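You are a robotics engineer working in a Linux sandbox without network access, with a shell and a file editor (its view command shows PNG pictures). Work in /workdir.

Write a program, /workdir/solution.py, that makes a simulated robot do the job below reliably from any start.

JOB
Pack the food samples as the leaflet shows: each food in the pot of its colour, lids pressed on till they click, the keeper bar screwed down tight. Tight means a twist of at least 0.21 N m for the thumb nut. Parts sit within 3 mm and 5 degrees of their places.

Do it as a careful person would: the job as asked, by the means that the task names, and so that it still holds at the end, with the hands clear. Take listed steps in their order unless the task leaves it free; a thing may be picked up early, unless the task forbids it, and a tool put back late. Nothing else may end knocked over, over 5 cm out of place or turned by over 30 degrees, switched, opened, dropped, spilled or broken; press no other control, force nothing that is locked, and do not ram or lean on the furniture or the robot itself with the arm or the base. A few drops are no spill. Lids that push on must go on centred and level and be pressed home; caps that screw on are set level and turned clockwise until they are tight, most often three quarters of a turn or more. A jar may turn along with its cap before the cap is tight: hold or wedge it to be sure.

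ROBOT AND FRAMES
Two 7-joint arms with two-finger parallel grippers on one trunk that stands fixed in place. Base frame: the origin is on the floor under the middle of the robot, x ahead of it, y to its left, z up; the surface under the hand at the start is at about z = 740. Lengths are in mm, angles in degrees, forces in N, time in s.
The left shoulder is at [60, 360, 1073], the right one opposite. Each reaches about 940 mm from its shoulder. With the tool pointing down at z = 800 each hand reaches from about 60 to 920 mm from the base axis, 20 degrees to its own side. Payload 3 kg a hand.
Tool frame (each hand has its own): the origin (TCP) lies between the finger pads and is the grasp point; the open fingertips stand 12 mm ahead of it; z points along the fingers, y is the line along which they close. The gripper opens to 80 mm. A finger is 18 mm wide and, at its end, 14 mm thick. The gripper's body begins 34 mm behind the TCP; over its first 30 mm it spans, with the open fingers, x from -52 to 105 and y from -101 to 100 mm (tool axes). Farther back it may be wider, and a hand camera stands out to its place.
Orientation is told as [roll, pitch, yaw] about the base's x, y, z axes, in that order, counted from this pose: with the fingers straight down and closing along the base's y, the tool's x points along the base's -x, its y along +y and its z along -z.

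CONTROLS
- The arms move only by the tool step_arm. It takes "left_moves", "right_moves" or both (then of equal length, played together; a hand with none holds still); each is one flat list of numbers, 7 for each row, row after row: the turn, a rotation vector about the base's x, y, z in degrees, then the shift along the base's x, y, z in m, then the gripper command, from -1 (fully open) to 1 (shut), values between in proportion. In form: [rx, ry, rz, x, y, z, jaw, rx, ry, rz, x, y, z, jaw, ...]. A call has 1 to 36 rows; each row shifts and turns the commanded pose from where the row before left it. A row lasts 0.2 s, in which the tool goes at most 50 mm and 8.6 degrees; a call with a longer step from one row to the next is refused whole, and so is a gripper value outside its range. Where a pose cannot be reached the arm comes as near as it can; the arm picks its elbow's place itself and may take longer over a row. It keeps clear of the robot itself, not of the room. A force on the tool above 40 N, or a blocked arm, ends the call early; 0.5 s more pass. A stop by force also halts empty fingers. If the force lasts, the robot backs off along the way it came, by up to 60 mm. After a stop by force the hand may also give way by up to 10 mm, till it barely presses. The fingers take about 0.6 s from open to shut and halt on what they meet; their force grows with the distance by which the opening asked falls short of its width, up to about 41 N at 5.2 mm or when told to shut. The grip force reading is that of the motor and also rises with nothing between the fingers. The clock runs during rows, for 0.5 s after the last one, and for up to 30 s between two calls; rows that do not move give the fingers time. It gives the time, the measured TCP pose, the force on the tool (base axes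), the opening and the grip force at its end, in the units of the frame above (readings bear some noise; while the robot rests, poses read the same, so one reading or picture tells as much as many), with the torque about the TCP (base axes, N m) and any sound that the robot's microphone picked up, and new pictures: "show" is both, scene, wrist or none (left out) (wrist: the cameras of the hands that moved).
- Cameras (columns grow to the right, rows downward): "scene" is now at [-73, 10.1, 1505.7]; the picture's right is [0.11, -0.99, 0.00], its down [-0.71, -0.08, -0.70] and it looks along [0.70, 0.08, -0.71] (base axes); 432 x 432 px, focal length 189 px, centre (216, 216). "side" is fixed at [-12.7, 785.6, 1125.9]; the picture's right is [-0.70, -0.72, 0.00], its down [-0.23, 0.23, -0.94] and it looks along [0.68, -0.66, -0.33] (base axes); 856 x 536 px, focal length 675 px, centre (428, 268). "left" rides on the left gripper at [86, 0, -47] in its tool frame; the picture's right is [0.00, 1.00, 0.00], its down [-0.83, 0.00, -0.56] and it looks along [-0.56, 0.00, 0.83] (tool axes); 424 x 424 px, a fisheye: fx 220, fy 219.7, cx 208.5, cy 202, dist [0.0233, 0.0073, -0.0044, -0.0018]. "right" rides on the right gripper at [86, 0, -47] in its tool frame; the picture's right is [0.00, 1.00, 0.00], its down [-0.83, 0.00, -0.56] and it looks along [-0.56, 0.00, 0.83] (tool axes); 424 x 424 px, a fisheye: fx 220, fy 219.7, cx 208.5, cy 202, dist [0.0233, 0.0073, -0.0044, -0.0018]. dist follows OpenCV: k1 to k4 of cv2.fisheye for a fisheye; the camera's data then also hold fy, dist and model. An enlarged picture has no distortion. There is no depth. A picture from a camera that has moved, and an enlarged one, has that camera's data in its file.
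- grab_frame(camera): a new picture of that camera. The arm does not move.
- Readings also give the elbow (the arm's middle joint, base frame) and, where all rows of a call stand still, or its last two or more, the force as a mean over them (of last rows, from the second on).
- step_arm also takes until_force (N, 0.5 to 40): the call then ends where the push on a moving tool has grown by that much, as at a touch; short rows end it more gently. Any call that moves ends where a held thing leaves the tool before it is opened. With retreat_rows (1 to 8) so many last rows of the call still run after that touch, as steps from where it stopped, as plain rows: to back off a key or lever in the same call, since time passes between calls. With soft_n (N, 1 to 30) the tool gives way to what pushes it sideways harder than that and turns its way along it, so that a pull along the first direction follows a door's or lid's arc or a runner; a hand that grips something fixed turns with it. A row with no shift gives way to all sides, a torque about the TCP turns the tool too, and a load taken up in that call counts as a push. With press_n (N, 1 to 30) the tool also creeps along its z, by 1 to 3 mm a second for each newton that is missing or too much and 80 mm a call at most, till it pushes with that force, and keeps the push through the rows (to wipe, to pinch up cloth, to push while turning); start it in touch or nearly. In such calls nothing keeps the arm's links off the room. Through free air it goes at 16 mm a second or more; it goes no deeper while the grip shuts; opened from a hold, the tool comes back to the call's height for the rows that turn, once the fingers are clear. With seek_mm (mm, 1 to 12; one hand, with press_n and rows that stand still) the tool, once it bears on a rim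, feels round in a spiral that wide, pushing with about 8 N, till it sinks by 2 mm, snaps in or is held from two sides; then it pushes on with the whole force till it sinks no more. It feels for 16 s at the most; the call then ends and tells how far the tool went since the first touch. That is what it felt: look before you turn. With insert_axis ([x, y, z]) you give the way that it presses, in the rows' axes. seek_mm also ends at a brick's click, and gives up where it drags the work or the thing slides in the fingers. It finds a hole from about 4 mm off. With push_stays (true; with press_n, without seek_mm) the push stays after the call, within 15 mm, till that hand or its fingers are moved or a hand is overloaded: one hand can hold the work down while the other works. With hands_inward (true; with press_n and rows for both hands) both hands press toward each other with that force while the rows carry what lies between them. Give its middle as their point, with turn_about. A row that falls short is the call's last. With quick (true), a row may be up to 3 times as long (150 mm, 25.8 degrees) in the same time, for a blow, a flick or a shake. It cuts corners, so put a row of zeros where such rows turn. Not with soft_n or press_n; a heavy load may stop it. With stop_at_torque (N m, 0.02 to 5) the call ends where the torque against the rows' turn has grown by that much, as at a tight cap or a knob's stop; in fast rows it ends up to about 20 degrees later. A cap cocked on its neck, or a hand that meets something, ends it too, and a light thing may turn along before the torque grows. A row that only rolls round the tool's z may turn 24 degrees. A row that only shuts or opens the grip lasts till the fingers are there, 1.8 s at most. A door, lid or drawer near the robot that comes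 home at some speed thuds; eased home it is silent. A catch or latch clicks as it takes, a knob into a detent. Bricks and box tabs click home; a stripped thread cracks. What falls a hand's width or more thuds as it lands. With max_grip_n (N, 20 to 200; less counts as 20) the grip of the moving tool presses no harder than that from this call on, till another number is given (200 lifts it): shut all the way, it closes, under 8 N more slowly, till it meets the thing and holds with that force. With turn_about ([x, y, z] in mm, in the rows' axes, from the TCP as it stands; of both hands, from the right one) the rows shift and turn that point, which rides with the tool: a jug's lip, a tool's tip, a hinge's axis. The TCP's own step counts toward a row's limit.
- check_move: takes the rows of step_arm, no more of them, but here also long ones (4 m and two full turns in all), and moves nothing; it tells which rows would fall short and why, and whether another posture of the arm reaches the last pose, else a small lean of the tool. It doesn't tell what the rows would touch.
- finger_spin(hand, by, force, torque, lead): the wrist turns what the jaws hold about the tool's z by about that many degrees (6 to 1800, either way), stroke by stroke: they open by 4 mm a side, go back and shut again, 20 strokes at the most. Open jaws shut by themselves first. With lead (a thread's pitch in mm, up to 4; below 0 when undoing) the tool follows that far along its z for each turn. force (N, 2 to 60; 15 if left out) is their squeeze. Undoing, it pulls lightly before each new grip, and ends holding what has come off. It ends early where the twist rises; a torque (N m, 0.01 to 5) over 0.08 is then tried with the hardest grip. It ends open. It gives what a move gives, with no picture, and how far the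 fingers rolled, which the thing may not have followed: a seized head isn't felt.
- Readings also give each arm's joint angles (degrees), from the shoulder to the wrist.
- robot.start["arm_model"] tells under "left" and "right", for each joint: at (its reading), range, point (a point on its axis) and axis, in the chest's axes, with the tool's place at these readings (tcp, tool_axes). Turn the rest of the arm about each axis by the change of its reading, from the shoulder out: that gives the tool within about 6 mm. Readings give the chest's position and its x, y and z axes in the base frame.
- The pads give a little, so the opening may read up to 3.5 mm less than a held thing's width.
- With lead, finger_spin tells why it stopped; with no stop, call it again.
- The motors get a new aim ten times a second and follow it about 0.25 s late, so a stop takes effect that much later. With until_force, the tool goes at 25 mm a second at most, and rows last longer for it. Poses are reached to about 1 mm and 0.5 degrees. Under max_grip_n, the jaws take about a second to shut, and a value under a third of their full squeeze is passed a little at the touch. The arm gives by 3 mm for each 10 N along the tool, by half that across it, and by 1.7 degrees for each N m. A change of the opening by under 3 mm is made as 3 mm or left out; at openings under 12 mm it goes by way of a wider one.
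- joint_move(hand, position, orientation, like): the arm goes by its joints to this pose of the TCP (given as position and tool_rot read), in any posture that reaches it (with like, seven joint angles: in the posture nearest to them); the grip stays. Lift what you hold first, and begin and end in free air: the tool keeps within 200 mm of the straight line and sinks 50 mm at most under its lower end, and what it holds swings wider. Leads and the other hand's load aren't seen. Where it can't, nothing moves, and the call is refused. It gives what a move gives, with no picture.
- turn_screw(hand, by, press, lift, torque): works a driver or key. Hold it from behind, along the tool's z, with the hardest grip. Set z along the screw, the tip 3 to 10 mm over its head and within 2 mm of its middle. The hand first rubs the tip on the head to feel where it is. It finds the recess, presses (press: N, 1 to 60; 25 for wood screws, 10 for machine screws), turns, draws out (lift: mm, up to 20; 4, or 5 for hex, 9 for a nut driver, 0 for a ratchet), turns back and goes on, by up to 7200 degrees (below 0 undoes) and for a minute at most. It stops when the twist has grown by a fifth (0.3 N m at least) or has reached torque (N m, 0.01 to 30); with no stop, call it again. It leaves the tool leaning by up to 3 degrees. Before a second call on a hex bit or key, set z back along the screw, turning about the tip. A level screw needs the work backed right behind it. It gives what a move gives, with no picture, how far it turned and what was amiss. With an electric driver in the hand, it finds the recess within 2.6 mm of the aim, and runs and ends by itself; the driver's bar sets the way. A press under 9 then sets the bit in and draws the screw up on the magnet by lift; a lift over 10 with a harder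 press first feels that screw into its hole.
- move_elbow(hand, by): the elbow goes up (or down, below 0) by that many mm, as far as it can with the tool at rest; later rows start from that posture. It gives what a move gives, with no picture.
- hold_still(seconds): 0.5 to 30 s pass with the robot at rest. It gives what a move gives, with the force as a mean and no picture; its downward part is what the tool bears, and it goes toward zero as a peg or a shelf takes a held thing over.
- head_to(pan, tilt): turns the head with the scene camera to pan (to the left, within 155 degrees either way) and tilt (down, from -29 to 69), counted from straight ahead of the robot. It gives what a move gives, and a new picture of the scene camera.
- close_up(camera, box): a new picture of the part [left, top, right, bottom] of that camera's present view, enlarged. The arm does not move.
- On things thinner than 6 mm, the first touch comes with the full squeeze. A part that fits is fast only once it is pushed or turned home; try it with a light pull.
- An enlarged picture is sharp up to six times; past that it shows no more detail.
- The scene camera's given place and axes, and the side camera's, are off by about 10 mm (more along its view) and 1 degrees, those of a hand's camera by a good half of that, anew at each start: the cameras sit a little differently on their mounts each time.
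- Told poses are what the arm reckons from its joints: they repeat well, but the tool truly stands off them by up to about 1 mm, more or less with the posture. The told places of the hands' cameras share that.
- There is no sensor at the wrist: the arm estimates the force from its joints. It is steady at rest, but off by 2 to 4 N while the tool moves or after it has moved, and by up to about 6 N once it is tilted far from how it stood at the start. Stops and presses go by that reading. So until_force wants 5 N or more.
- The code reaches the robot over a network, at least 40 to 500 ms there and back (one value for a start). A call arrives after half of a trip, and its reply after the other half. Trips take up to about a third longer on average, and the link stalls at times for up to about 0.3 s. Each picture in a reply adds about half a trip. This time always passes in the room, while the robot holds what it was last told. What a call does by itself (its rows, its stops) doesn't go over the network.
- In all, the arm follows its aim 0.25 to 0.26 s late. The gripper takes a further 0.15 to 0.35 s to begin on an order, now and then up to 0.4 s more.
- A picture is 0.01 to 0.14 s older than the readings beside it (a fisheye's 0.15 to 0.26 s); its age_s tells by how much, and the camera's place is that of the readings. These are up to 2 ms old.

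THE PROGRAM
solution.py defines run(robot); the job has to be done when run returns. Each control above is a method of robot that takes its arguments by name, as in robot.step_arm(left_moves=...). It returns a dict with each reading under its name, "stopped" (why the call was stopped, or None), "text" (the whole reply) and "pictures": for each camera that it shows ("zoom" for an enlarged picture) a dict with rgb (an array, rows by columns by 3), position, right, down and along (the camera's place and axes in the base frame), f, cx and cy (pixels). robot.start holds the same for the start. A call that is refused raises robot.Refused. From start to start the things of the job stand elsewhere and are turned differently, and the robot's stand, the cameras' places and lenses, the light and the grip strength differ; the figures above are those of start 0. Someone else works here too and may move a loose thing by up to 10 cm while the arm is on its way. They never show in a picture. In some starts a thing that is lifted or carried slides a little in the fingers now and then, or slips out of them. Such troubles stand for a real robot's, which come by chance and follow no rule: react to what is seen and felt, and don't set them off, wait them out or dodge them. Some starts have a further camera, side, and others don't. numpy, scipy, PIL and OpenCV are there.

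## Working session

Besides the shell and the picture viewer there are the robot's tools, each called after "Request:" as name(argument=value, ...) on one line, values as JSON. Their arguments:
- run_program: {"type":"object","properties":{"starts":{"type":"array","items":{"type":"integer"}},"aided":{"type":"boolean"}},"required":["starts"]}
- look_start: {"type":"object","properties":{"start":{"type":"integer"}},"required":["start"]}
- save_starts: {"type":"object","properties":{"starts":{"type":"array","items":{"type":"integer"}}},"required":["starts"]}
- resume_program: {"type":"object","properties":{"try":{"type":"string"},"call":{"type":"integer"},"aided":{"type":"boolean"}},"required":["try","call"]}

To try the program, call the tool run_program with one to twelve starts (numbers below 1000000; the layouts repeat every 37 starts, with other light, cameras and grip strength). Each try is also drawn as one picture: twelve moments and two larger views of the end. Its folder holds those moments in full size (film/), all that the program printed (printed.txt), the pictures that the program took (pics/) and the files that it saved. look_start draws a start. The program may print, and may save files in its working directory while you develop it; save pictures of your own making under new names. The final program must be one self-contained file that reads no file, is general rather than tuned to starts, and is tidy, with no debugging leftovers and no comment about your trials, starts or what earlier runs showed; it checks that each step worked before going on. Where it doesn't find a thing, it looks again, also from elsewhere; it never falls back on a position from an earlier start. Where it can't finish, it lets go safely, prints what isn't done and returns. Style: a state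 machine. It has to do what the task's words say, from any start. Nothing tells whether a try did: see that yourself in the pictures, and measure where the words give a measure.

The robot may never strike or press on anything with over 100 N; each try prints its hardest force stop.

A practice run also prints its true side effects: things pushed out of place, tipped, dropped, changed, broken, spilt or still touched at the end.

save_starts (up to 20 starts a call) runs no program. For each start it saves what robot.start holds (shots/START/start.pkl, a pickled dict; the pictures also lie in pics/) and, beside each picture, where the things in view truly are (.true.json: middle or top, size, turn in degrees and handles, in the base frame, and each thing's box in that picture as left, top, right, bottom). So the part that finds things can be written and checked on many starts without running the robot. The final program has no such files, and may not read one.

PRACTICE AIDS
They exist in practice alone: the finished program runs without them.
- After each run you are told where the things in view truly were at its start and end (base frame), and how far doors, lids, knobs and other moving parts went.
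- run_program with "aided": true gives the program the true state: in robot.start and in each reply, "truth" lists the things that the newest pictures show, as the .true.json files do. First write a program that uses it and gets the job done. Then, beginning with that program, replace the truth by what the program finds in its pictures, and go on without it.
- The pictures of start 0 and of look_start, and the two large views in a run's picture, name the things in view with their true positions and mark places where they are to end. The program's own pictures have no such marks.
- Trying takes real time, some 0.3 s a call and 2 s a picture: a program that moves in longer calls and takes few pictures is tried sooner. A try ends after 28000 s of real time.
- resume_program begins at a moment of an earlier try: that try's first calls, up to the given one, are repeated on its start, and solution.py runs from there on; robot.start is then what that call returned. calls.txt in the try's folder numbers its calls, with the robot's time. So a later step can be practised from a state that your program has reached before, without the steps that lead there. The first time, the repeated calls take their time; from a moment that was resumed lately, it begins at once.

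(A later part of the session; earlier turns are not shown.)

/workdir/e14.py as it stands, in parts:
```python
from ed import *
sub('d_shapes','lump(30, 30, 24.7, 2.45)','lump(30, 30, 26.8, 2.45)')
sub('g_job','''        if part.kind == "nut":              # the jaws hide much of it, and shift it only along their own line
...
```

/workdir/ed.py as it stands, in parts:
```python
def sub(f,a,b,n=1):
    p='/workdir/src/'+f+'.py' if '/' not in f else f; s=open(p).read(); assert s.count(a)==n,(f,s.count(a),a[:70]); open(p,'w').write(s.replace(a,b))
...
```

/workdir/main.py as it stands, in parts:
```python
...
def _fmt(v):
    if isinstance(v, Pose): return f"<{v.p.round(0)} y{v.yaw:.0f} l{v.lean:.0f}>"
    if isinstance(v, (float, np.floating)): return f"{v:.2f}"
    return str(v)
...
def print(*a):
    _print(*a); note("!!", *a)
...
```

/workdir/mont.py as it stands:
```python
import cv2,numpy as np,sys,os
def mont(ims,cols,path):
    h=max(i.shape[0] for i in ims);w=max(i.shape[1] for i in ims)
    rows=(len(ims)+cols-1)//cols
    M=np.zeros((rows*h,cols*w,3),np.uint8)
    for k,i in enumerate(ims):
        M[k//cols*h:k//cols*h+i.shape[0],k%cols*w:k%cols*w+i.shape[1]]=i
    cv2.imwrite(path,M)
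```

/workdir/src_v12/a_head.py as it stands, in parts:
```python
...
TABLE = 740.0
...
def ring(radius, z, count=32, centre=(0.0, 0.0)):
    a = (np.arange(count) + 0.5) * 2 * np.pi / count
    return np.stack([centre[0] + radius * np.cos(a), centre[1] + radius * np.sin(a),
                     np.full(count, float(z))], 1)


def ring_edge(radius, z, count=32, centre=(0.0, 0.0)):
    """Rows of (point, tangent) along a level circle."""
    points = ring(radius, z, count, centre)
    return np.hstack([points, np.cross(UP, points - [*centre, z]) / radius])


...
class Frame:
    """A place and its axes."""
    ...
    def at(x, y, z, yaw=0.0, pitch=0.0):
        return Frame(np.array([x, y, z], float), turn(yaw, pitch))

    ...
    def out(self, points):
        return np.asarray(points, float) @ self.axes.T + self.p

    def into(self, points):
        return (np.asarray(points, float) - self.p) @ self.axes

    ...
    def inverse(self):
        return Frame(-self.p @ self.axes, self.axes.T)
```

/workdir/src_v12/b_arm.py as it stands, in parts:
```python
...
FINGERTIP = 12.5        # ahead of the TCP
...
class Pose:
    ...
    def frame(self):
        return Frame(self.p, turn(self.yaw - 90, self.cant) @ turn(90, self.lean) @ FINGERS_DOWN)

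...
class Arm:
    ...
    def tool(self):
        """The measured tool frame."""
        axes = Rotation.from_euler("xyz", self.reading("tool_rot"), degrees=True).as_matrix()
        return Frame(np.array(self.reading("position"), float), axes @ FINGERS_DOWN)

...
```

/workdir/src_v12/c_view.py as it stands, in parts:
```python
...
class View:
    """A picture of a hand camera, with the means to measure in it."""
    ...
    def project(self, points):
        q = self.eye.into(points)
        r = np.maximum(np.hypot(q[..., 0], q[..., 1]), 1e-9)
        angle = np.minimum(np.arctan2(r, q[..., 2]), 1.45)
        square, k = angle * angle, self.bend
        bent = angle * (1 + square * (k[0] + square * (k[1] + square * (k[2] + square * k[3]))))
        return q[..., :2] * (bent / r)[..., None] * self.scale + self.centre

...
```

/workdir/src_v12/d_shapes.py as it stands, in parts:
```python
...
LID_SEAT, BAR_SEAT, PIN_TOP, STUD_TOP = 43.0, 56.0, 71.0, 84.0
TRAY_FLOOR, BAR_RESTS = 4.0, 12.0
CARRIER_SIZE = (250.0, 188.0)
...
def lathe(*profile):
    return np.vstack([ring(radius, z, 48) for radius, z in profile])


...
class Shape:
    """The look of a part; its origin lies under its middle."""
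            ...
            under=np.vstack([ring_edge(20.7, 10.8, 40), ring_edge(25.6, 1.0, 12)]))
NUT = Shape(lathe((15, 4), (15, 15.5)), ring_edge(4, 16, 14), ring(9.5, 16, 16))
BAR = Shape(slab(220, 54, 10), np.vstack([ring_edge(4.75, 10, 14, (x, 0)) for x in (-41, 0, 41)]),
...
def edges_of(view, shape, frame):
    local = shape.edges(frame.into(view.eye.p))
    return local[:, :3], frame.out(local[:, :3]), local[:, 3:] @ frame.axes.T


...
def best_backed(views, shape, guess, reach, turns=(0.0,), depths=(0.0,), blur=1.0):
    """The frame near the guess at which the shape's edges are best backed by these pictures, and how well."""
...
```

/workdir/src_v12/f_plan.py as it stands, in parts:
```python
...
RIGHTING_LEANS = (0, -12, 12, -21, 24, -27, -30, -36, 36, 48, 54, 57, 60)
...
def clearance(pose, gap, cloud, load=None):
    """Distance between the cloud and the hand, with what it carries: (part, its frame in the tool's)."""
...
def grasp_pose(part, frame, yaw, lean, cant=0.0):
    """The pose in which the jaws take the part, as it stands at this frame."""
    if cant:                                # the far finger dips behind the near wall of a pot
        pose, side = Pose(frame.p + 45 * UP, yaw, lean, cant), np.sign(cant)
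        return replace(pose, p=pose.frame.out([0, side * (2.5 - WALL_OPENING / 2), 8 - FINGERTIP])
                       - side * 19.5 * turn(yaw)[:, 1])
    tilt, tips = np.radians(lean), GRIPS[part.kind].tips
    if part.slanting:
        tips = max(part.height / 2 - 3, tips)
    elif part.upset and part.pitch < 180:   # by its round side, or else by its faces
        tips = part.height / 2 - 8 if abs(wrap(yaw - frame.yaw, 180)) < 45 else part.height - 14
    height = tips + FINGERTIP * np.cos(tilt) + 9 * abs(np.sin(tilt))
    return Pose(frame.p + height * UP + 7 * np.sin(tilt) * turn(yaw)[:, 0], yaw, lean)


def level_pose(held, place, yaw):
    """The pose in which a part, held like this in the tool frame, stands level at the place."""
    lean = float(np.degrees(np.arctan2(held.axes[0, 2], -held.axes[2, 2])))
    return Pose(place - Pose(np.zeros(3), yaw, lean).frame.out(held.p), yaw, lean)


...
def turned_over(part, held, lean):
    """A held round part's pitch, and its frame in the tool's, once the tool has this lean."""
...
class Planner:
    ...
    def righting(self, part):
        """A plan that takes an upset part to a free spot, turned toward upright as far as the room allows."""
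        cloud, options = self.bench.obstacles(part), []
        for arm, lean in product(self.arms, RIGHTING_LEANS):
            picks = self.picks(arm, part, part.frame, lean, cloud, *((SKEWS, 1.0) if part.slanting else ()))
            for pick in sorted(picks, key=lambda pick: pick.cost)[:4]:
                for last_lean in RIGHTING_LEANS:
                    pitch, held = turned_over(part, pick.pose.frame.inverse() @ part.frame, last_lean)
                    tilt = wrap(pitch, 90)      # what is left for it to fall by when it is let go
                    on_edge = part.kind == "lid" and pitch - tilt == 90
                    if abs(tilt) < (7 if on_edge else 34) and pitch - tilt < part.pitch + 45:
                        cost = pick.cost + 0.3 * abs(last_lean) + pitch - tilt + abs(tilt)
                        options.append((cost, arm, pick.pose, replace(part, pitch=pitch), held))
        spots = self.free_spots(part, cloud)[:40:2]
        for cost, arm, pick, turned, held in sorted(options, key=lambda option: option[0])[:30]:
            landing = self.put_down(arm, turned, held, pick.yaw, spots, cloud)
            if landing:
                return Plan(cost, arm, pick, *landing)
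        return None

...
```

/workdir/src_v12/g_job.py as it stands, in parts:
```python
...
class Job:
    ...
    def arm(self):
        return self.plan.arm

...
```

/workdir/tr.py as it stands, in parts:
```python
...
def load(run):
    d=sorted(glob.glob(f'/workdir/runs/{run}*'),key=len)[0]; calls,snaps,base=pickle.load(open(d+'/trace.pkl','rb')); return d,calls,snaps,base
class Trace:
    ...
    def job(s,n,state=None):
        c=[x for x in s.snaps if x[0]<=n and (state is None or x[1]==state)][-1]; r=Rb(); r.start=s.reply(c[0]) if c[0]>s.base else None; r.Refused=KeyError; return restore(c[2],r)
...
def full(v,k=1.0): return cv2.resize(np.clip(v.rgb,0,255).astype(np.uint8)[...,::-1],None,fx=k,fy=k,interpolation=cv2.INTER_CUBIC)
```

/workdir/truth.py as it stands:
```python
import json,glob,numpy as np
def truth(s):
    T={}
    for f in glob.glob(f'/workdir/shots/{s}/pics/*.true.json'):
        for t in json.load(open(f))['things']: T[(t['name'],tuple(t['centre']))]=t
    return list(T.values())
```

View /workdir/v.png

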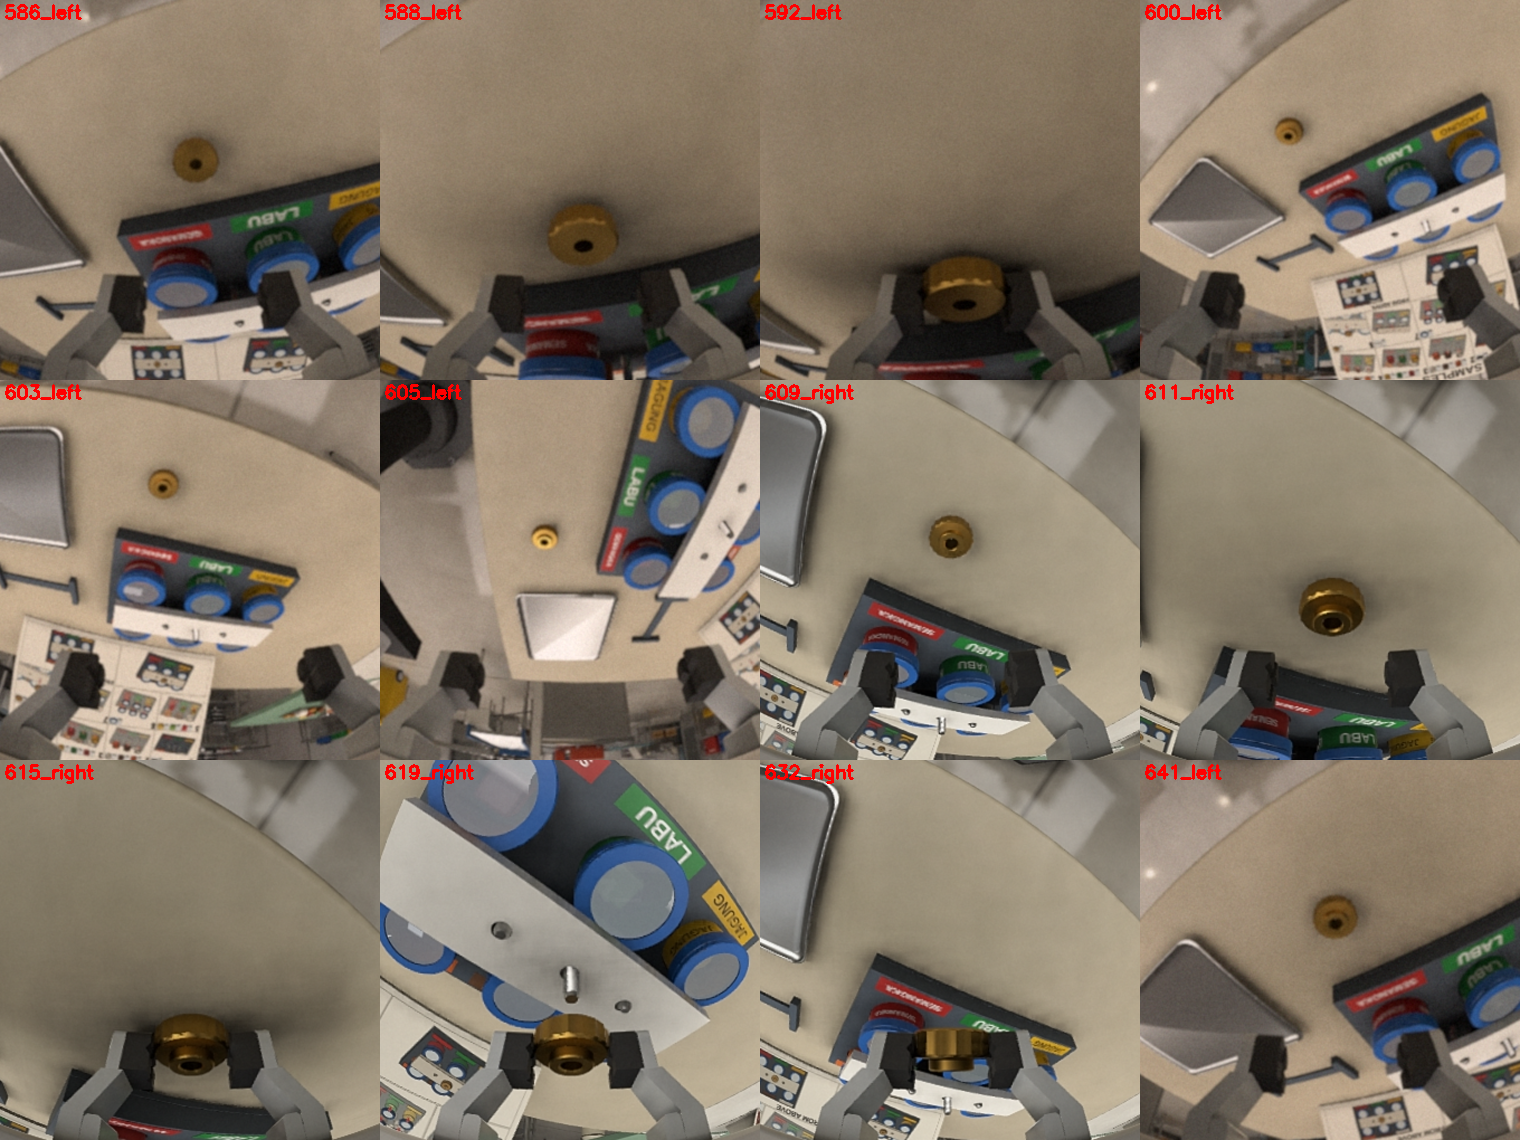

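```bash
cd /workdir && cat tr.py xdrop.py ed.py; sed -n '/^class View/,$p' src/c_view.py
```

```text
from off import *
import main
class Rb: pass
def load(run):
    d=sorted(glob.glob(f'/workdir/runs/{run}*'),key=len)[0]; calls,snaps,base=pickle.load(open(d+'/trace.pkl','rb')); return d,calls,snaps,base
class Trace:
    def __init__(s,run): s.d,s.calls,s.snaps,s.base=load(run); f=sorted((x for x in glob.glob(s.d+'/pics/*.png')),key=lambda x:int(os.path.basename(x).split('_')[0])); L=s.looks(); s.files=dict(zip(L,f[max(len(f)-len(L),0):]))
    def reply(s,n):
        r=dict(s.calls[n-1-s.base][2]); r['pictures']={c:{**p,'rgb':cv2.imread(s.files[n])[...,::-1]} for c,p in r.get('pictures',{}).items()}; return r
    def job(s,n,state=None):
        c=[x for x in s.snaps if x[0]<=n and (state is None or x[1]==state)][-1]; r=Rb(); r.start=s.reply(c[0]) if c[0]>s.base else None; r.Refused=KeyError; return restore(c[2],r)
    def view(s,n,job=None):
        job=job or s.job(n); r=s.reply(n); side=list(r['pictures'])[0]
        return mkview(r['pictures'][side],r,side,[a for a in job.arms if a.side==side][0].lens)
    def spots(s):
        n=[n for n,st,_ in s.snaps if st=='CHOOSE'][0]; j=s.job(n,'CHOOSE'); j.bench.find_spots([s.view(k,j) for k in s.looks()[:6]]); return j.bench.spots
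    def looks(s): return [i+1+s.base for i,c in enumerate(s.calls) if c[2].get('pictures')]

def full(v,k=1.0): return cv2.resize(np.clip(v.rgb,0,255).astype(np.uint8)[...,::-1],None,fx=k,fy=k,interpolation=cv2.INTER_CUBIC)
def drops(j,s,offsets):
    Job.inspect=lambda self: State.DONE
    j.todo=j.todo[:len(offsets)]; todo=dict(zip(j.todo,offsets)); carry=Job.carry
    def c(self):
        if not self.plan.stop and todo.get(self.todo[0]) is not None:
            o=todo.pop(self.todo[0]); place=self.seat_frame@Frame.at(*o,0); note('DROP at',place.p,o)
            self.travel(self.arm,self.holding_pose(place,CARRY_FOOT-TABLE)); self.arm.jaws(self.arm.gap+10); self.arm.jaws(0)
            raise Trouble('dropped')
        return carry(self)
    Job.carry=c; j.run(s)
def sub(f,a,b,n=1):
    p='/workdir/src/'+f+'.py' if '/' not in f else f; s=open(p).read(); assert s.count(a)==n,(f,s.count(a),a[:70]); open(p,'w').write(s.replace(a,b))
def between(f,a,z,b):
    p='/workdir/src/'+f+'.py'; s=open(p).read(); assert s.count(a)==1,(f,a); i=s.index(a); j=s.index(z,i+len(a)) if z else len(s); open(p,'w').write(s[:i]+b+s[j:])
class View:
    """A picture of a hand camera, with the means to measure in it."""

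    def __init__(self, picture, lens, tool, gap):
        self.lens, self.tool, self.gap = lens, tool, gap
        self.raw = picture["rgb"].astype(np.float32)
        left, _, right = np.linalg.svd(np.stack([picture[k] for k in ("right", "down", "along")], 1))
        self.told = Frame(np.array(picture["position"], float), left @ right)
        self.focal = np.array([picture["f"], picture.get("fy", picture["f"])])
        self.centre = np.array([picture["cx"], picture["cy"]]) - 0.5
        self.bend = np.array(picture["dist"], float)
        self.refresh()

    def mount(self, error):
        self.eye = self.told @ Frame(error[:3], Rotation.from_rotvec(error[3:6], degrees=True).as_matrix())
        self.scale = self.focal * (1 + error[6] / 100)

    def refresh(self):
        """Take up the lens's present data and mask what the hand itself hides."""
        self.mount(self.lens.error)
        self.clear = np.zeros(self.raw.shape[:2], np.uint8)
        cv2.circle(self.clear, tuple(int(c) for c in self.centre), FISHEYE_RADIUS, 1, -1)
        self.clear[:3] = self.clear[:, :3] = self.clear[:, -3:] = 0
        for low, high in finger_boxes(self.gap):
            self.hide(self.tool.out(lattice(*zip(low, high))))
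        body = self.project(self.tool.out(lattice([21], np.linspace(-130, 130, 27), [-33])))
        height, width = self.clear.shape
        cv2.fillPoly(self.clear, [np.vstack([body, [width, height], [0, height]]).astype(np.int32)], 0)
        self.rgb = self.raw if self.lens.gain is None else self.raw * self.lens.gain
        self.smooth, self.tensors = cv2.GaussianBlur(self.rgb, (0, 0), 0.7), {}
        rgb, seen = self.colours(lattice(np.arange(500, 900, 10), self.eye.p[1] + spread(250, 10), [TABLE]))
        table = rgb[seen & tinted(rgb, "table"), 0]
        if self.lens.gain is not None and len(table) > 100:
            exposure = float(np.clip(np.median(table) / TABLE_COLOUR[0], 0.7, 1.4))
            self.rgb, self.smooth = self.rgb / exposure, self.smooth / exposure

    def paint(self, mask, cloud, value):
        """Fill in the outline of a convex body, with a narrow margin."""
        hull = cv2.convexHull(self.project(cloud).round().astype(np.int32))
        cv2.fillConvexPoly(mask, hull, value)
        cv2.polylines(mask, [hull], True, value, 3)

    def hide(self, cloud):
        self.paint(self.clear, cloud, 0)

    def project(self, points):
        q = self.eye.into(points)
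        r = np.maximum(np.hypot(q[..., 0], q[..., 1]), 1e-9)
        angle = np.minimum(np.arctan2(r, q[..., 2]), 1.45)
        square, k = angle * angle, self.bend
        bent = angle * (1 + square * (k[0] + square * (k[1] + square * (k[2] + square * k[3]))))
        return q[..., :2] * (bent / r)[..., None] * self.scale + self.centre

    @staticmethod
    def read(image, pixels, mode=cv2.INTER_LINEAR):
        grid = pixels.astype(np.float32).reshape(len(pixels), -1, 2)
        return cv2.remap(image, grid, None, mode).reshape(pixels.shape[:-1] + image.shape[2:])

    def sees(self, pixels):
        return self.read(self.clear, pixels, cv2.INTER_NEAREST) > 0

    def shows(self, cloud):
        """Whether this body is near and in plain sight."""
        return self.sees(self.project(cloud)).all() and np.linalg.norm(cloud.mean(0) - self.eye.p) < 450

    def colours(self, points):
        """Colours at these points, and whether each is in sight."""
        pixels = self.project(points)
        return self.read(self.smooth, pixels), self.sees(pixels)

    def directions(self, points, tangents):
        """Pixels of edge points, with the directions along and across the edge."""
        pixels = self.project(points)
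        along = unit(self.project(points + 0.3 * tangents) - pixels)
        return pixels, along, along[:, ::-1] * [1, -1]

    def edge_score(self, points, tangents, shifts, blur):
        """For each shift: how well the picture's edges back these points, and how many are seen."""
        if blur not in self.tensors:
            gy, gx = np.gradient(cv2.GaussianBlur(self.rgb, (0, 0), blur) * blur, axis=(0, 1))
            self.tensors[blur] = np.dstack([(gx * gx).sum(2), (gx * gy).sum(2), (gy * gy).sum(2)])
        _, _, across = self.directions(points, tangents)
        pixels = self.project(points + shifts[:, None])
        tensor, seen = self.read(self.tensors[blur], pixels), self.sees(pixels)
        power = (tensor * np.stack([across[:, 0] ** 2, 2 * across.prod(1), across[:, 1] ** 2], 1)).sum(2)
        rest = tensor[..., 0] + tensor[..., 2] - power
        edge = np.maximum(np.sqrt(np.maximum(power, 0)) - 1.5 * np.sqrt(np.maximum(rest, 0)), 0)
        return (edge / (edge + 7.0) * seen).sum(1), seen.sum(1)

    def edges(self, points, tangents, reach):
        """The nearest clear edge across each point: its pixel, normal and contrast (0: unseen)."""
        pixels, along, across = self.directions(points, tangents)
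        offsets = spread(reach + 1.25, 0.25)
        line = pixels[:, None] + across[:, None] * offsets[:, None]
        profile = sum(self.read(self.smooth, line + along[:, None] * side) for side in (-1, 0, 1)) / 3
        contrast = np.linalg.norm(profile[:, 6:] - profile[:, :-6], axis=2)
        offsets, rows = offsets[3:-3], np.arange(len(points))
        inner = contrast[:, 2:-2]
        peak = (inner >= contrast[:, 1:-3]) & (inner >= contrast[:, 3:-1])
        weight = peak * np.sqrt(inner) * np.exp(-(offsets[2:-2] / reach) ** 2)
        best = weight.argmax(1) + 2
        a, b, c = (contrast[rows, best + k] for k in (-2, 0, 2))
        fine = np.clip(0.25 * (a - c) / np.minimum(a - 2 * b + c, -1e-6), -0.5, 0.5)
        found = pixels + across * (offsets[best] + fine)[:, None]
        return found, across, np.where(self.sees(pixels), np.maximum(b * peak.any(1), 1e-3), 0.0)
```

```bash
cd /workdir && sed -n 322,367p src/e_bench.py; grep -n "brass" src/*.py; grep -n "CHOOSE ('nut'" -A12 runs/086_start208/log.txt | cut -c1-160; cat runs/085_start208/pics/615_right.json
```

```text
    @staticmethod
    def filled(view, pot):
        """Whether something brighter than its wall lies in the pot; None if the view does not tell."""
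        floor = pot.frame.out(np.vstack([ring(radius, 25, 12) for radius in (4, 8, 12)]))
        (inside, seen), (wall, _), (rim, _) = (
            view.colours(points) for points in (floor, pot.frame.out(POT.skin), pot.frame.out(ring(23.1, 45))))
        seen &= seen_through(view, floor, pot.frame.out([0, 0, 45]), 19.5)
        if seen.sum() < 5:
            return None
        contrast = np.percentile(inside[seen].max(1), 70) - np.percentile(wall.max(1), 25)
        note("filled", pot.name, contrast / np.median(rim.max(1)), seen.sum())
        return bool(contrast > 0.16 * np.median(rim.max(1)))

    def floors(self, part, point):
        """Heights of what a loose part may rest on at this place."""
        if part.kind == "bar":
            heights = (BAR_RESTS, 0, CARRIER_TOP) if point[2] < TABLE + BAR_SEAT else (BAR_SEAT, PIN_TOP, STUD_TOP)
            return [TABLE + height for height in heights[:2 + part.strayed]]
        if within(self.carrier, point, *CARRIER_SIZE):
            return [TABLE + CARRIER_TOP, TABLE + WELL_FLOOR]
        if self.tray and within(self.tray, point, TRAY_SIZE[0] - 16, TRAY_SIZE[1] - 16):
            return [TABLE + TRAY_FLOOR]
        return [TABLE]

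    def find_spots(self, views):
        """Note where there is table top: among the things, and where it shows beside or behind them."""
        def depth(mask):
            return cv2.distanceTransform(np.pad(mask, 1).astype(np.uint8), cv2.DIST_L2, 5)[1:-1, 1:-1] * WORK_AREA.step

        things = np.array([part.frame.p for part in self.parts if part.frame] + [self.carrier.p])
        points = WORK_AREA.points(TABLE)
        corners = ((things - points[0, 0])[:, 1::-1] / WORK_AREA.step).astype(np.int32)
        among = cv2.fillConvexPoly(np.zeros(points.shape[:2], np.uint8), cv2.convexHull(corners), 1)
        outside = cv2.distanceTransform(1 - among, cv2.DIST_L2, 5) * WORK_AREA.step
        shown = bare_table(views)[0] & (outside < 300) & (points[..., 0] > things[:, 0].min())
        margins = depth((outside < 30) | shown)
        self.spots = [(spot, margin) for spot, margin in zip(points[::8, ::8].reshape(-1, 3), margins[::8, ::8].ravel())
                      if margin > 30 and self.open_to_arms(spot)]

    def open_to_arms(self, point):
        """Whether a part could lie here: within reach, and not behind the leaflet."""
        hidden = self.leaflet and within(self.leaflet @ Frame.at(400, 0, 0), point, 800, LEAFLET_WIDTH)
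        return not hidden and min(apart(point, shoulder) for shoulder in self.shoulders) < 930

    @staticmethod
    def likeness(view, part, frame):
src/c_view.py:18:    "brass": ((28, 62), (0.3, 1), (50, 999)), "table": ((21, 53), (0.09, 0.22), (80, 999))}
src/e_bench.py:267:        self.nut = Part("thumb nut", "nut", NUT, "brass")
476:[537] CHOOSE ('nut', None) t=976
477-[537] APPROACH  t=976
478-   [537] plan thumb nut 0 left 1.03 <[555.  31. 759.] y-15 l0> <[693.  76. 825.] y-41 l0> None
479-   [540] score 0.91
480-   [540] sight thumb nut [554.89  30.31 740.  ] [0.01 0.   0.  ] -0.00 True
481-[540] GRASP  t=987
482-   [542] support 0.77 70
483-   [542] sight thumb nut [555.37  30.43 740.  ] [0.48 0.12 0.  ] -0.00 True
484-   [545] gripped 29.20 29.94 30.10 [-0.27  0.07 -0.6 ]
485-   [546] held [-0.72  0.04 18.4 ] [ 1.56 -0.27  0.  ] 0.00 0.94 51
486-[548] CARRY  t=1000
487-   [550] in hand [ 0.82  0.06 -0.22] 1.92 0.96 0.98 52 29.20
488-   [550] carrier 4 [ 0.4  -0.45  0.  ] 0.04 0.76 437
{"position": [451.2, -53.8, 807.0], "right": [-0.5049, 0.8632, 0.0022], "down": [0.7136, 0.4159, 0.5637], "along": [0.4857, 0.2861, -0.8259], "f": 220.0, "cx": 208.5, "cy": 202.0, "fy": 219.7, "dist": [0.0233, 0.0073, -0.0044, -0.0018], "model": "fisheye", "age_s": 0.23}
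```

```bash
cd /workdir && cat off.py && cat > n0.py <<'E'
from tr import *
import json
MOUNT=Frame(np.array([86.,0,-47]),np.array([[0,1,0],[-0.829,0,-0.559],[-0.559,0,0.829]]).T)
def cleanview(run,name,job,gap):
    p=json.load(open(f'runs/{run}/pics/{name}.json')); p['rgb']=cv2.imread(f'runs/{run}/pics/{name}.png')[...,::-1]
    cam=Frame(np.array(p['position']),np.stack([p[k] for k in ('right','down','along')],1))
    return View(p,[a for a in job.arms if a.side in name][0].lens,cam@MOUNT.inverse(),gap)
def crop(v,frame,pts,half=55,k=5):
    c=v.project(frame.out([[0,0,8.]]))[0].round().astype(int); im=full(v)
    im=cv2.getRectSubPix(im,(2*half+1,2*half+1),(float(c[0]),float(c[1]))); im=cv2.resize(im,None,fx=k,fy=k,interpolation=cv2.INTER_CUBIC)
    for p in (v.project(pts)-c+half+0.5)*k if len(pts) else (): cv2.circle(im,(int(p[0]),int(p[1])),1,(255,255,0),-1)
    return im
E
cat > n1.py <<'E'
from n0 import *
from mont import mont
j=Trace('086_start208').job(537,'CHOOSE')
ims=[]
for name,gap in (('611_right',44),('615_right',29),('647_left',29)):
    v=cleanview('085_start208',name,j,gap); g=Frame.at(*v.tool.p[:2],TABLE); res=[]
    for rc in (7.5,8,8.5,9,9.5):
      for hb in (9,10,11,12):
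       for H in (15,16,17):
        s=Shape(lathe((15,0.5),(15,hb-0.5)),np.vstack([ring_edge(4,H,14),ring_edge(rc,H,24),ring_edge(rc,hb,24)]),ring(6,16))
        f,sc=best_backed([v],s,g,3); res.append((round(float(sc),3),rc,hb,H,f,s))
    res.sort(key=lambda r:-r[0]); print(name,[r[:4] for r in res[:5]])
    f,s=res[0][4:]; ims.append(crop(v,f,edges_of(v,s,f)[1]))
    ims.append(crop(v,f,[]))
mont(ims[::2]+ims[1::2],3,'v.png')
E
python3 n1.py
```

```text
import pickle,glob,sys,time,importlib,os
import numpy as np, cv2
from truth import truth
from mont import mont
np.set_printoptions(suppress=True,linewidth=200,precision=2)
src=''.join(open(f).read() for f in sorted(glob.glob('/workdir/src/*.py')))
open('/workdir/main.py','w').write(src+open('/workdir/dev_wrap.py').read())
from main import *
STARTS=[1,5,8,12,20,24,25,34]
def mkview(pic,r,side,lens):
    ax=Rotation.from_euler('xyz',r[side+'_tool_rot'],degrees=True).as_matrix()@FINGERS_DOWN
    return View(pic,lens,Frame(np.array(r[side+'_position'],float),ax),r[side+'_finger_gap'])
def data(s,cal=False):
    D=pickle.load(open(glob.glob(f'runs/01[12]_start{s}/data.pkl')[0],'rb')); L={'left':Lens(),'right':Lens()}
    if cal: L=pickle.load(open(f'cal{s}.pkl','rb'))
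    return [(t,h,mkview(p,r,h,L[h])) for t,h,p,r in D],L,{t['name']:t for t in truth(s)}
def show(v,shape,frame,size=200,text=''):
    _,P,_=edges_of(v,shape,frame); uv=v.project(P); m=uv.mean(0); h=max(np.ptp(uv,axis=0).max()*.7,16); s=size/(2*h)
    im=cv2.warpAffine(np.clip(v.rgb,0,255).astype(np.uint8)[...,::-1],np.array([[s,0,size/2-s*m[0]],[0,s,size/2-s*m[1]]]),(size,size),flags=cv2.INTER_CUBIC)
    for p,ok in zip((uv-m)*s+size/2,v.sees(uv)): cv2.circle(im,tuple(int(round(x*8)) for x in p),7,(255,0,255) if ok else (255,255,0),-1,shift=3)
    cv2.putText(im,text,(2,12),0,.42,(255,255,255),1); return im
611_right [(0.439, 8, 11, 16), (0.436, 9, 11, 15), (0.43, 8, 12, 16), (0.43, 9, 12, 16), (0.429, 8, 12, 17)]
615_right [(0.262, 8, 12, 17), (0.262, 8.5, 12, 17), (0.257, 7.5, 12, 17), (0.254, 9, 12, 17), (0.251, 8, 11, 17)]
647_left [(0.261, 8.5, 12, 17), (0.258, 8, 12, 17), (0.255, 7.5, 12, 17), (0.254, 8.5, 9, 17), (0.253, 9, 12, 17)]
```

View /workdir/v.png

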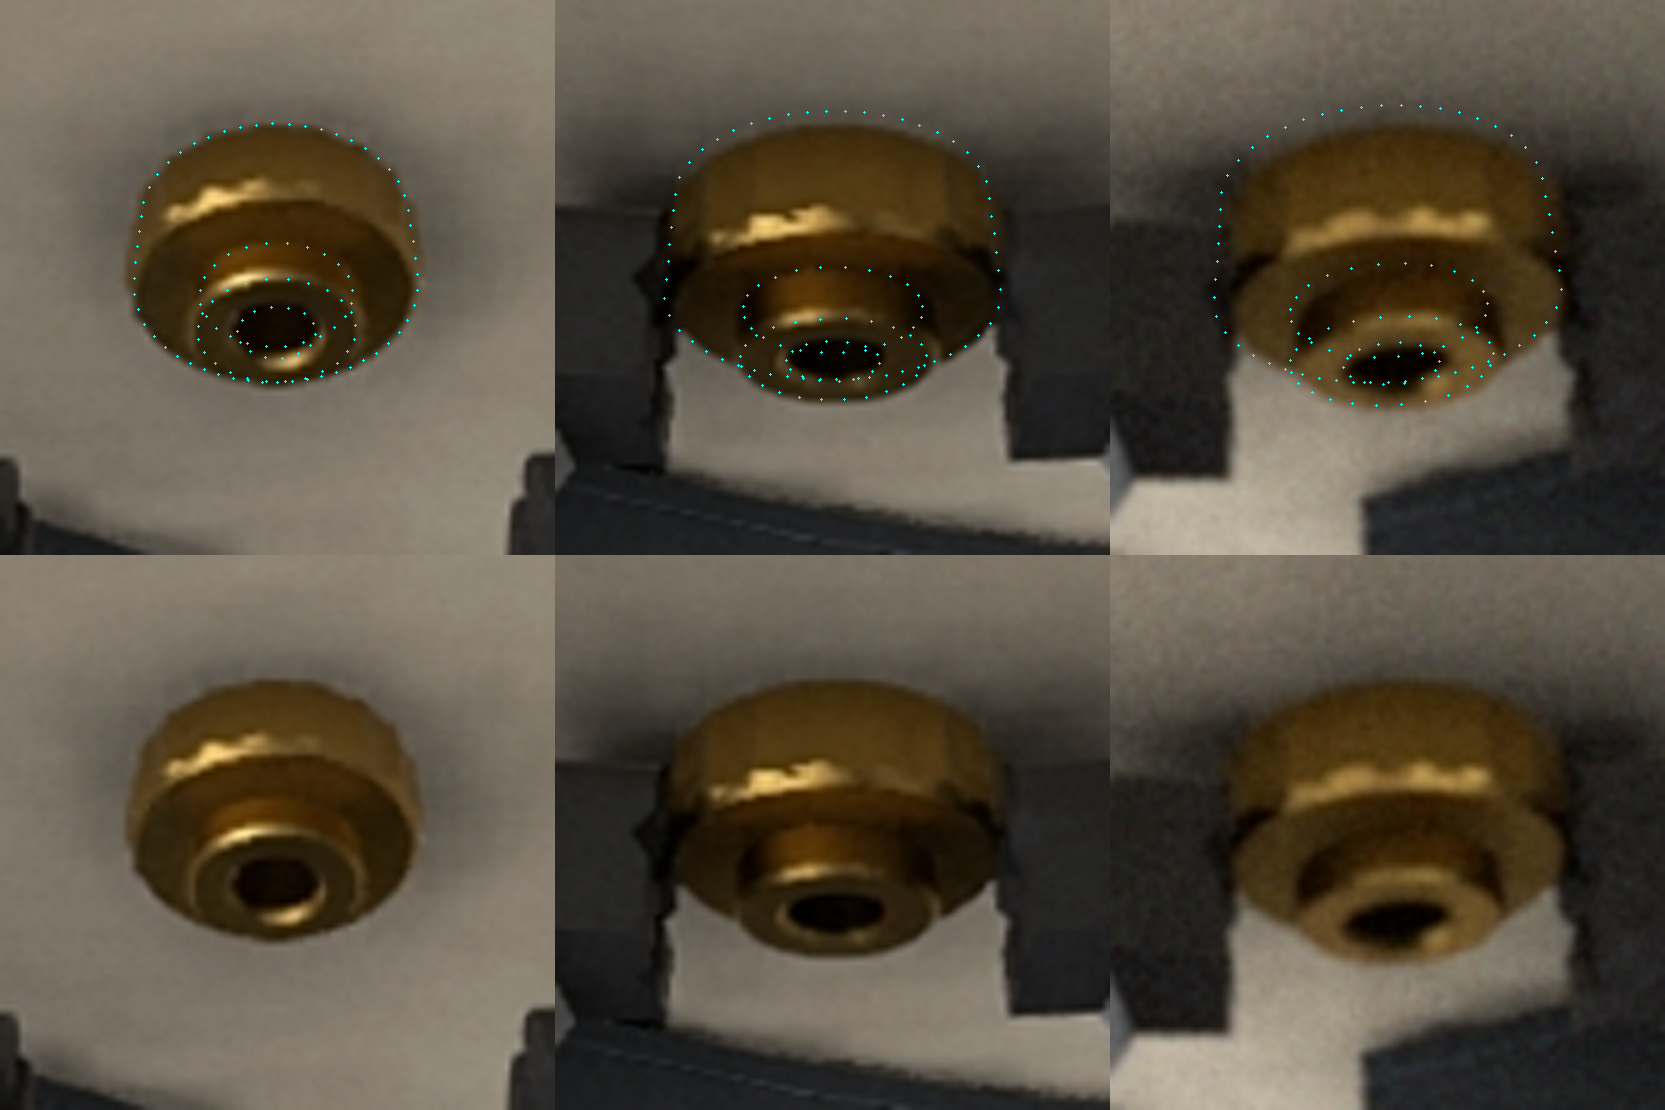

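```bash
cd /workdir && cat > e15.py <<'E'
from ed import *
sub('d_shapes','''NUT = Shape(lathe((15, 4), (15, 15.5)), ring_edge(4, 16, 14), ring(9.5, 16, 16))''',
'''NUT = Shape(lathe((8, 0.5), (15, NUT_COLLAR), (15, 15.5)), ring_edge(4, 16, 14), ring(9.5, 16, 16),
            under=np.vstack([ring_edge(4, 0, 14), ring_edge(8, 0, 14)]))''')
sub('d_shapes','TRAY_FLOOR, BAR_RESTS = 4.0, 12.0','TRAY_FLOOR, BAR_RESTS, NUT_COLLAR = 4.0, 12.0, 4.0')
sub('f_plan','''    height = tips + FINGERTIP * np.cos(tilt)''','''    elif part.upset and part.kind == "nut":
        tips -= NUT_COLLAR
    height = tips + FINGERTIP * np.cos(tilt)''')
sub('f_plan','on_edge = part.kind == "lid" and','on_edge = part.kind != "pot" and')
E
python3 e15.py; sed -n 1,135p src/b_arm.py; grep -h "plan lid \(180\|90\)" runs/0[5-8]*/log.txt | head -12
cat > n2.py <<'E'
from n0 import *
j=Trace('086_start208').job(537,'CHOOSE'); n=j.bench.nut
for pitch,yaw in ((180,0),(90,0),(90,90),(90,180),(90,270)):
    n.pitch=pitch; n.frame=Frame.at(500,350,TABLE,yaw); t=time.time(); p=j.planner.righting(n)
    print(pitch,yaw,p and (round(p.cost),p.arm.side,main._fmt(p.pick),main._fmt(p.place),turned_over(n,p.pick.frame.inverse()@n.frame,p.place.lean)[0]),round(time.time()-t,1))
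    print([ (l,round(clearance(grasp_pose(n,n.frame,0,l),44,np.zeros((0,3))))) for l in sorted(RIGHTING_LEANS+(42,))])
E
python3 n2.py
```

```text
# ---------------------------------------------------------------- arms

FINGERS_DOWN = np.diag([-1.0, 1.0, -1.0])
FINGERTIP = 12.5        # ahead of the TCP
CAMERA = (86, 0, -47)   # in the tool frame
STRETCH = 709.0         # farthest the wrist's middle is sent from the shoulder
TOUCH = 8.0             # force at which a feeling move ends
GENTLE = 2.8            # squeeze that holds a food
SOFT_GRIPS = (0.865, 0.79, 0.7)     # openings for a food, as shares of its width
UPPER_ARM, FOREARM = 326.6, 392.8
USUAL_POSTURE = [0.0, 10.0, 0.0, 110.0, 0.0, 60.0, 0.0]
SURVEY_HEIGHT = TABLE + 320
BODY_BOXES = [((-21, -101, -100), (21, 101, -34)), ((-32, -101, -100), (32, 101, -56)),
              ((-53, -40, -100), (0, 40, -43)), ((0, -18, -110), (70, 18, -60)),
              ((68, -20, -110), (107, 20, -44)), ((-55, -55, -270), (55, 55, -100))]


def finger_boxes(gap):
    """Boxes (low corner, high corner) round both fingers, in the tool frame."""
    boxes = []
    for half, inner, outer, back, front in ((9, 0, 14, -9, FINGERTIP), (10, 2, 21, -20, -9),
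                                            (11, 4, 28, -36, -20)):
        boxes.append(((-half, gap / 2 + inner, back), (half, gap / 2 + outer, front)))
        boxes.append(((-half, -gap / 2 - outer, back), (half, -gap / 2 - inner, front)))
    return boxes


@dataclass(frozen=True, eq=False)
class Pose:
    """A pose of the tool.  Lean tips the fingers toward the camera's side, cant along the line of the jaws."""
    p: np.ndarray
    yaw: float = 0.0
    lean: float = 0.0
    cant: float = 0.0

    @property
    def angles(self):
        return np.array([self.yaw, self.lean, self.cant])

    @cached_property
    def frame(self):
        return Frame(self.p, turn(self.yaw - 90, self.cant) @ turn(90, self.lean) @ FINGERS_DOWN)

    def raised(self, by):
        return replace(self, p=self.p + by * UP)

    def at_height(self, z):
        return self.raised(z - self.p[2])

    def backed(self, by):
        return replace(self, p=self.frame.out([0, 0, -by]))

    def steps_to(self, goal, stride, swing=8.0):
        shift, turns = goal.p - self.p, goal.angles - self.angles
        angle = np.hypot(turns[0], turns[1]) + abs(turns[2])
        count = int(np.ceil(max(np.linalg.norm(shift) / stride, angle / swing, 1)))
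        return [Pose(self.p + s * shift, *(self.angles + s * turns)) for s in np.arange(1, count + 1) / count]


class Arm:
    """One arm: its reach, its moves and its camera."""

    def __init__(self, robot, side):
        self.robot, self.side, self.reply = robot, side, robot.start
        model = robot.start["arm_model"][side]
        self.shoulder = (np.array(robot.start["chest position"])
                         + np.array(model["point"][0]) @ np.array(robot.start["chest axes"]))
        self.sense = -np.sign(np.dot(model["axis"][6], model["tool_axes"][2]))     # of the last joint
        self.roll_range = np.sort(self.sense * np.array(model["range"][6])) + [14, -14]
        self.rest = Pose(np.array([380.0, np.copysign(620.0, self.shoulder[1]), SURVEY_HEIGHT]))
        self.lens = Lens()
        self.opening = min(self.gap, 80.0)
        self.sounds = ""

    def reading(self, name):
        return self.reply[f"{self.side}_{name}"]

    @property
    def gap(self):
        return self.reading("finger_gap")

    @property
    def squeeze(self):
        return self.reading("grasp_force")

    @property
    def twist(self):
        """Torque on the tool about the upright; only its changes are to be trusted."""
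        return self.reading("torque")[2]

    @property
    def tool(self):
        """The measured tool frame."""
        axes = Rotation.from_euler("xyz", self.reading("tool_rot"), degrees=True).as_matrix()
        return Frame(np.array(self.reading("position"), float), axes @ FINGERS_DOWN)

    @property
    def pose(self):
        tool = self.tool
        yaw = self.sense * self.reading("joint angles")[6] + self.bearing(tool.p)
        lean, cant = np.degrees([np.arctan2(tool.axes[2, 0], -tool.axes[2, 2]), np.arcsin(tool.axes[2, 1])])
        return Pose(tool.p, yaw + wrap(tool.yaw - yaw), lean, cant if abs(cant) > 3 else 0.0)

    def bearing(self, point):
        return float(np.degrees(np.arctan2(point[1] - self.shoulder[1], point[0] - self.shoulder[0])))

    def roll(self, pose):
        """Turn of the last joint at this pose, counted like the yaw."""
        x, y, _ = pose.frame.into(self.shoulder)
        rough = pose.yaw - self.bearing(pose.p)
        return rough + wrap(np.degrees(np.arctan2(y, x)) - rough)

    def reaches(self, pose, spare=0.0):
        """Whether the pose keeps clear of the joints' ends, and of a straight wrist, which could flip."""
        x, y, z = pose.frame.into(self.shoulder)
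        out, back = np.hypot(x, y) - 88, -z - 207       # the shoulder as seen from the wrist's middle
        span = np.hypot(out, back)
        elbow = np.arccos(min((span ** 2 + FOREARM ** 2 - UPPER_ARM ** 2) / (2 * FOREARM * span), 1.0))
        bend = np.degrees(np.arctan2(out, back) - elbow) - 12
        return (250 < span < STRETCH + 0.8 * spare and bend > min(abs(pose.lean), 15) - 10 - spare
                and self.roll_range[0] - spare < self.roll(pose) < self.roll_range[1] + spare)

    def drawn_in(self, pose, by):
        """The pose shifted level toward the shoulder."""
        return replace(pose, p=pose.p - by * turn(self.bearing(pose.p))[:, 0])

    def yaws(self, point, first, period):
        """The yaws first + k * period that the wrist may be able to take at this point."""
        low, high = self.roll_range + self.bearing(point) + [-30, 30]
        return np.arange(low + (first - low) % period, high, period)

    def call(self, control, **options):
        self.reply = getattr(self.robot, control)(**options)
        self.sounds += " ".join(line for line in self.reply["text"].splitlines() if "heard" in line)
   [531] plan lid 180 left 134.15 <[659. 524. 758.] y75 l-27> <[698. 513. 773.] y90 l57> [698. 502. 740.]
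   [557] plan lid 90 left 37.10 <[698. 499. 775.] y-91 l57> <[698. 507. 759.] y-91 l-21> [698. 502. 740.]
   [530] plan lid 180 left 133.85 <[748. 225. 758.] y-45 l-27> <[762. 257. 773.] y90 l57> [762. 246. 740.]
   [557] plan lid 90 left 38.16 <[759. 244. 776.] y-89 l48> <[762. 251. 760.] y-89 l-27> [762. 246. 740.]
   [358] plan lid 90 left 37.04 <[662. 569. 775.] y110 l57> <[633. 529. 759.] y80 l-21> [634. 534. 740.]
180 0 (180, 'left', '<[500. 350. 755.] y0 l0>', '<[602. 342. 755.] y-180 l0>', 180) 2.3
[(-36, -13), (-30, -2), (-27, 4), (-21, 16), (-12, 33), (0, 45), (12, 41), (24, 31), (36, 18), (42, 10), (48, 3), (54, -4), (57, -8), (60, -12)]
90 0 (46, 'left', '<[504. 350. 762.] y0 l36>', '<[632. 403. 759.] y60 l-27>', 27) 2.4
[(-36, -9), (-30, 3), (-27, 9), (-21, 21), (-12, 38), (0, 49), (12, 46), (24, 36), (36, 22), (42, 15), (48, 7), (54, 0), (57, -4), (60, -7)]
90 90 (47, 'left', '<[500. 354. 762.] y90 l36>', '<[600. 339. 759.] y60 l-27>', 27) 2.9
[(-36, 0), (-30, 12), (-27, 18), (-21, 30), (-12, 47), (0, 50), (12, 50), (24, 45), (36, 31), (42, 24), (48, 16), (54, 9), (57, 5), (60, 2)]
90 180 (47, 'right', '<[495. 350. 762.] y180 l48>', '<[568. 306. 758.] y60 l-21>', 21) 0.3
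[(-36, -9), (-30, 3), (-27, 9), (-21, 21), (-12, 38), (0, 49), (12, 46), (24, 36), (36, 22), (42, 15), (48, 7), (54, 0), (57, -4), (60, -7)]
90 270 (47, 'left', '<[500. 346. 762.] y-90 l36>', '<[602. 346. 759.] y-90 l-27>', 27) 1.6
[(-36, 0), (-30, 12), (-27, 18), (-21, 30), (-12, 47), (0, 50), (12, 50), (24, 45), (36, 31), (42, 24), (48, 16), (54, 9), (57, 5), (60, 2)]
```

```bash
cd /workdir && cat > n3.py <<'E'
from n0 import *
j=Trace('086_start208').job(537,'CHOOSE'); n=j.bench.nut
n.pitch=180; n.frame=Frame.at(500,350,TABLE,0); E=np.zeros((0,3))
for lean,lasts in ((-27,(45,48,51,54)),(48,(-24,-27,-30,-33)),(45,(-27,-30,-33))):
  for dx in (0,-3,3):
    pick=grasp_pose(n,n.frame,0,lean); pick=replace(pick,p=pick.p+[dx,0,0]); out=[]
    for l in lasts:
        pitch,held=turned_over(n,pick.frame.inverse()@n.frame,l); out.append((l,pitch,round(clearance(level_pose(held,n.frame.p,0),44,E),1)))
    print(lean,dx,round(clearance(pick,44,E),1),pick.frame.into(n.frame.out([[0,0,3.],[0,0,11]])).round(1).tolist(),out)
E
python3 n3.py
```

```text
-27 0 4.4 [[3.9, 0.0, 14.6], [0.2, 0.0, 7.4]] [(45, 108, 11.0), (48, 105, 6.9), (51, 102, 2.8), (54, 99, -1.3)]
-27 -3 4.4 [[1.2, 0.0, 15.9], [-2.5, 0.0, 8.8]] [(45, 108, 13.8), (48, 105, 9.8), (51, 102, 5.8), (54, 99, 1.7)]
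-27 3 4.4 [[6.5, 0.0, 13.2], [2.9, 0.0, 6.1]] [(45, 108, 8.1), (48, 105, 4.0), (51, 102, -0.1), (54, 99, -4.2)]
48 0 2.9 [[-7.3, 0.0, 13.6], [-1.4, 0.0, 8.3]] [(-24, 108, 16.6), (-27, 105, 10.1), (-30, 102, 3.5), (-33, 99, -3.1)]
48 -3 2.9 [[-9.3, 0.0, 11.4], [-3.4, 0.0, 6.0]] [(-24, 108, 13.7), (-27, 105, 7.2), (-30, 102, 0.6), (-33, 99, -6.0)]
48 3 2.9 [[-5.3, 0.0, 15.8], [0.6, 0.0, 10.5]] [(-24, 108, 19.4), (-27, 105, 13.0), (-30, 102, 6.5), (-33, 99, -0.1)]
45 0 6.6 [[-6.9, 0.0, 13.9], [-1.2, 0.0, 8.2]] [(-27, 108, 10.3), (-30, 105, 3.8), (-33, 102, -2.7)]
45 -3 6.6 [[-9.0, 0.0, 11.8], [-3.4, 0.0, 6.1]] [(-27, 108, 7.5), (-30, 105, 0.9), (-33, 102, -5.6)]
45 3 6.6 [[-4.8, 0.0, 16.0], [0.9, 0.0, 10.4]] [(-27, 108, 13.2), (-30, 105, 6.7), (-33, 102, 0.3)]
```

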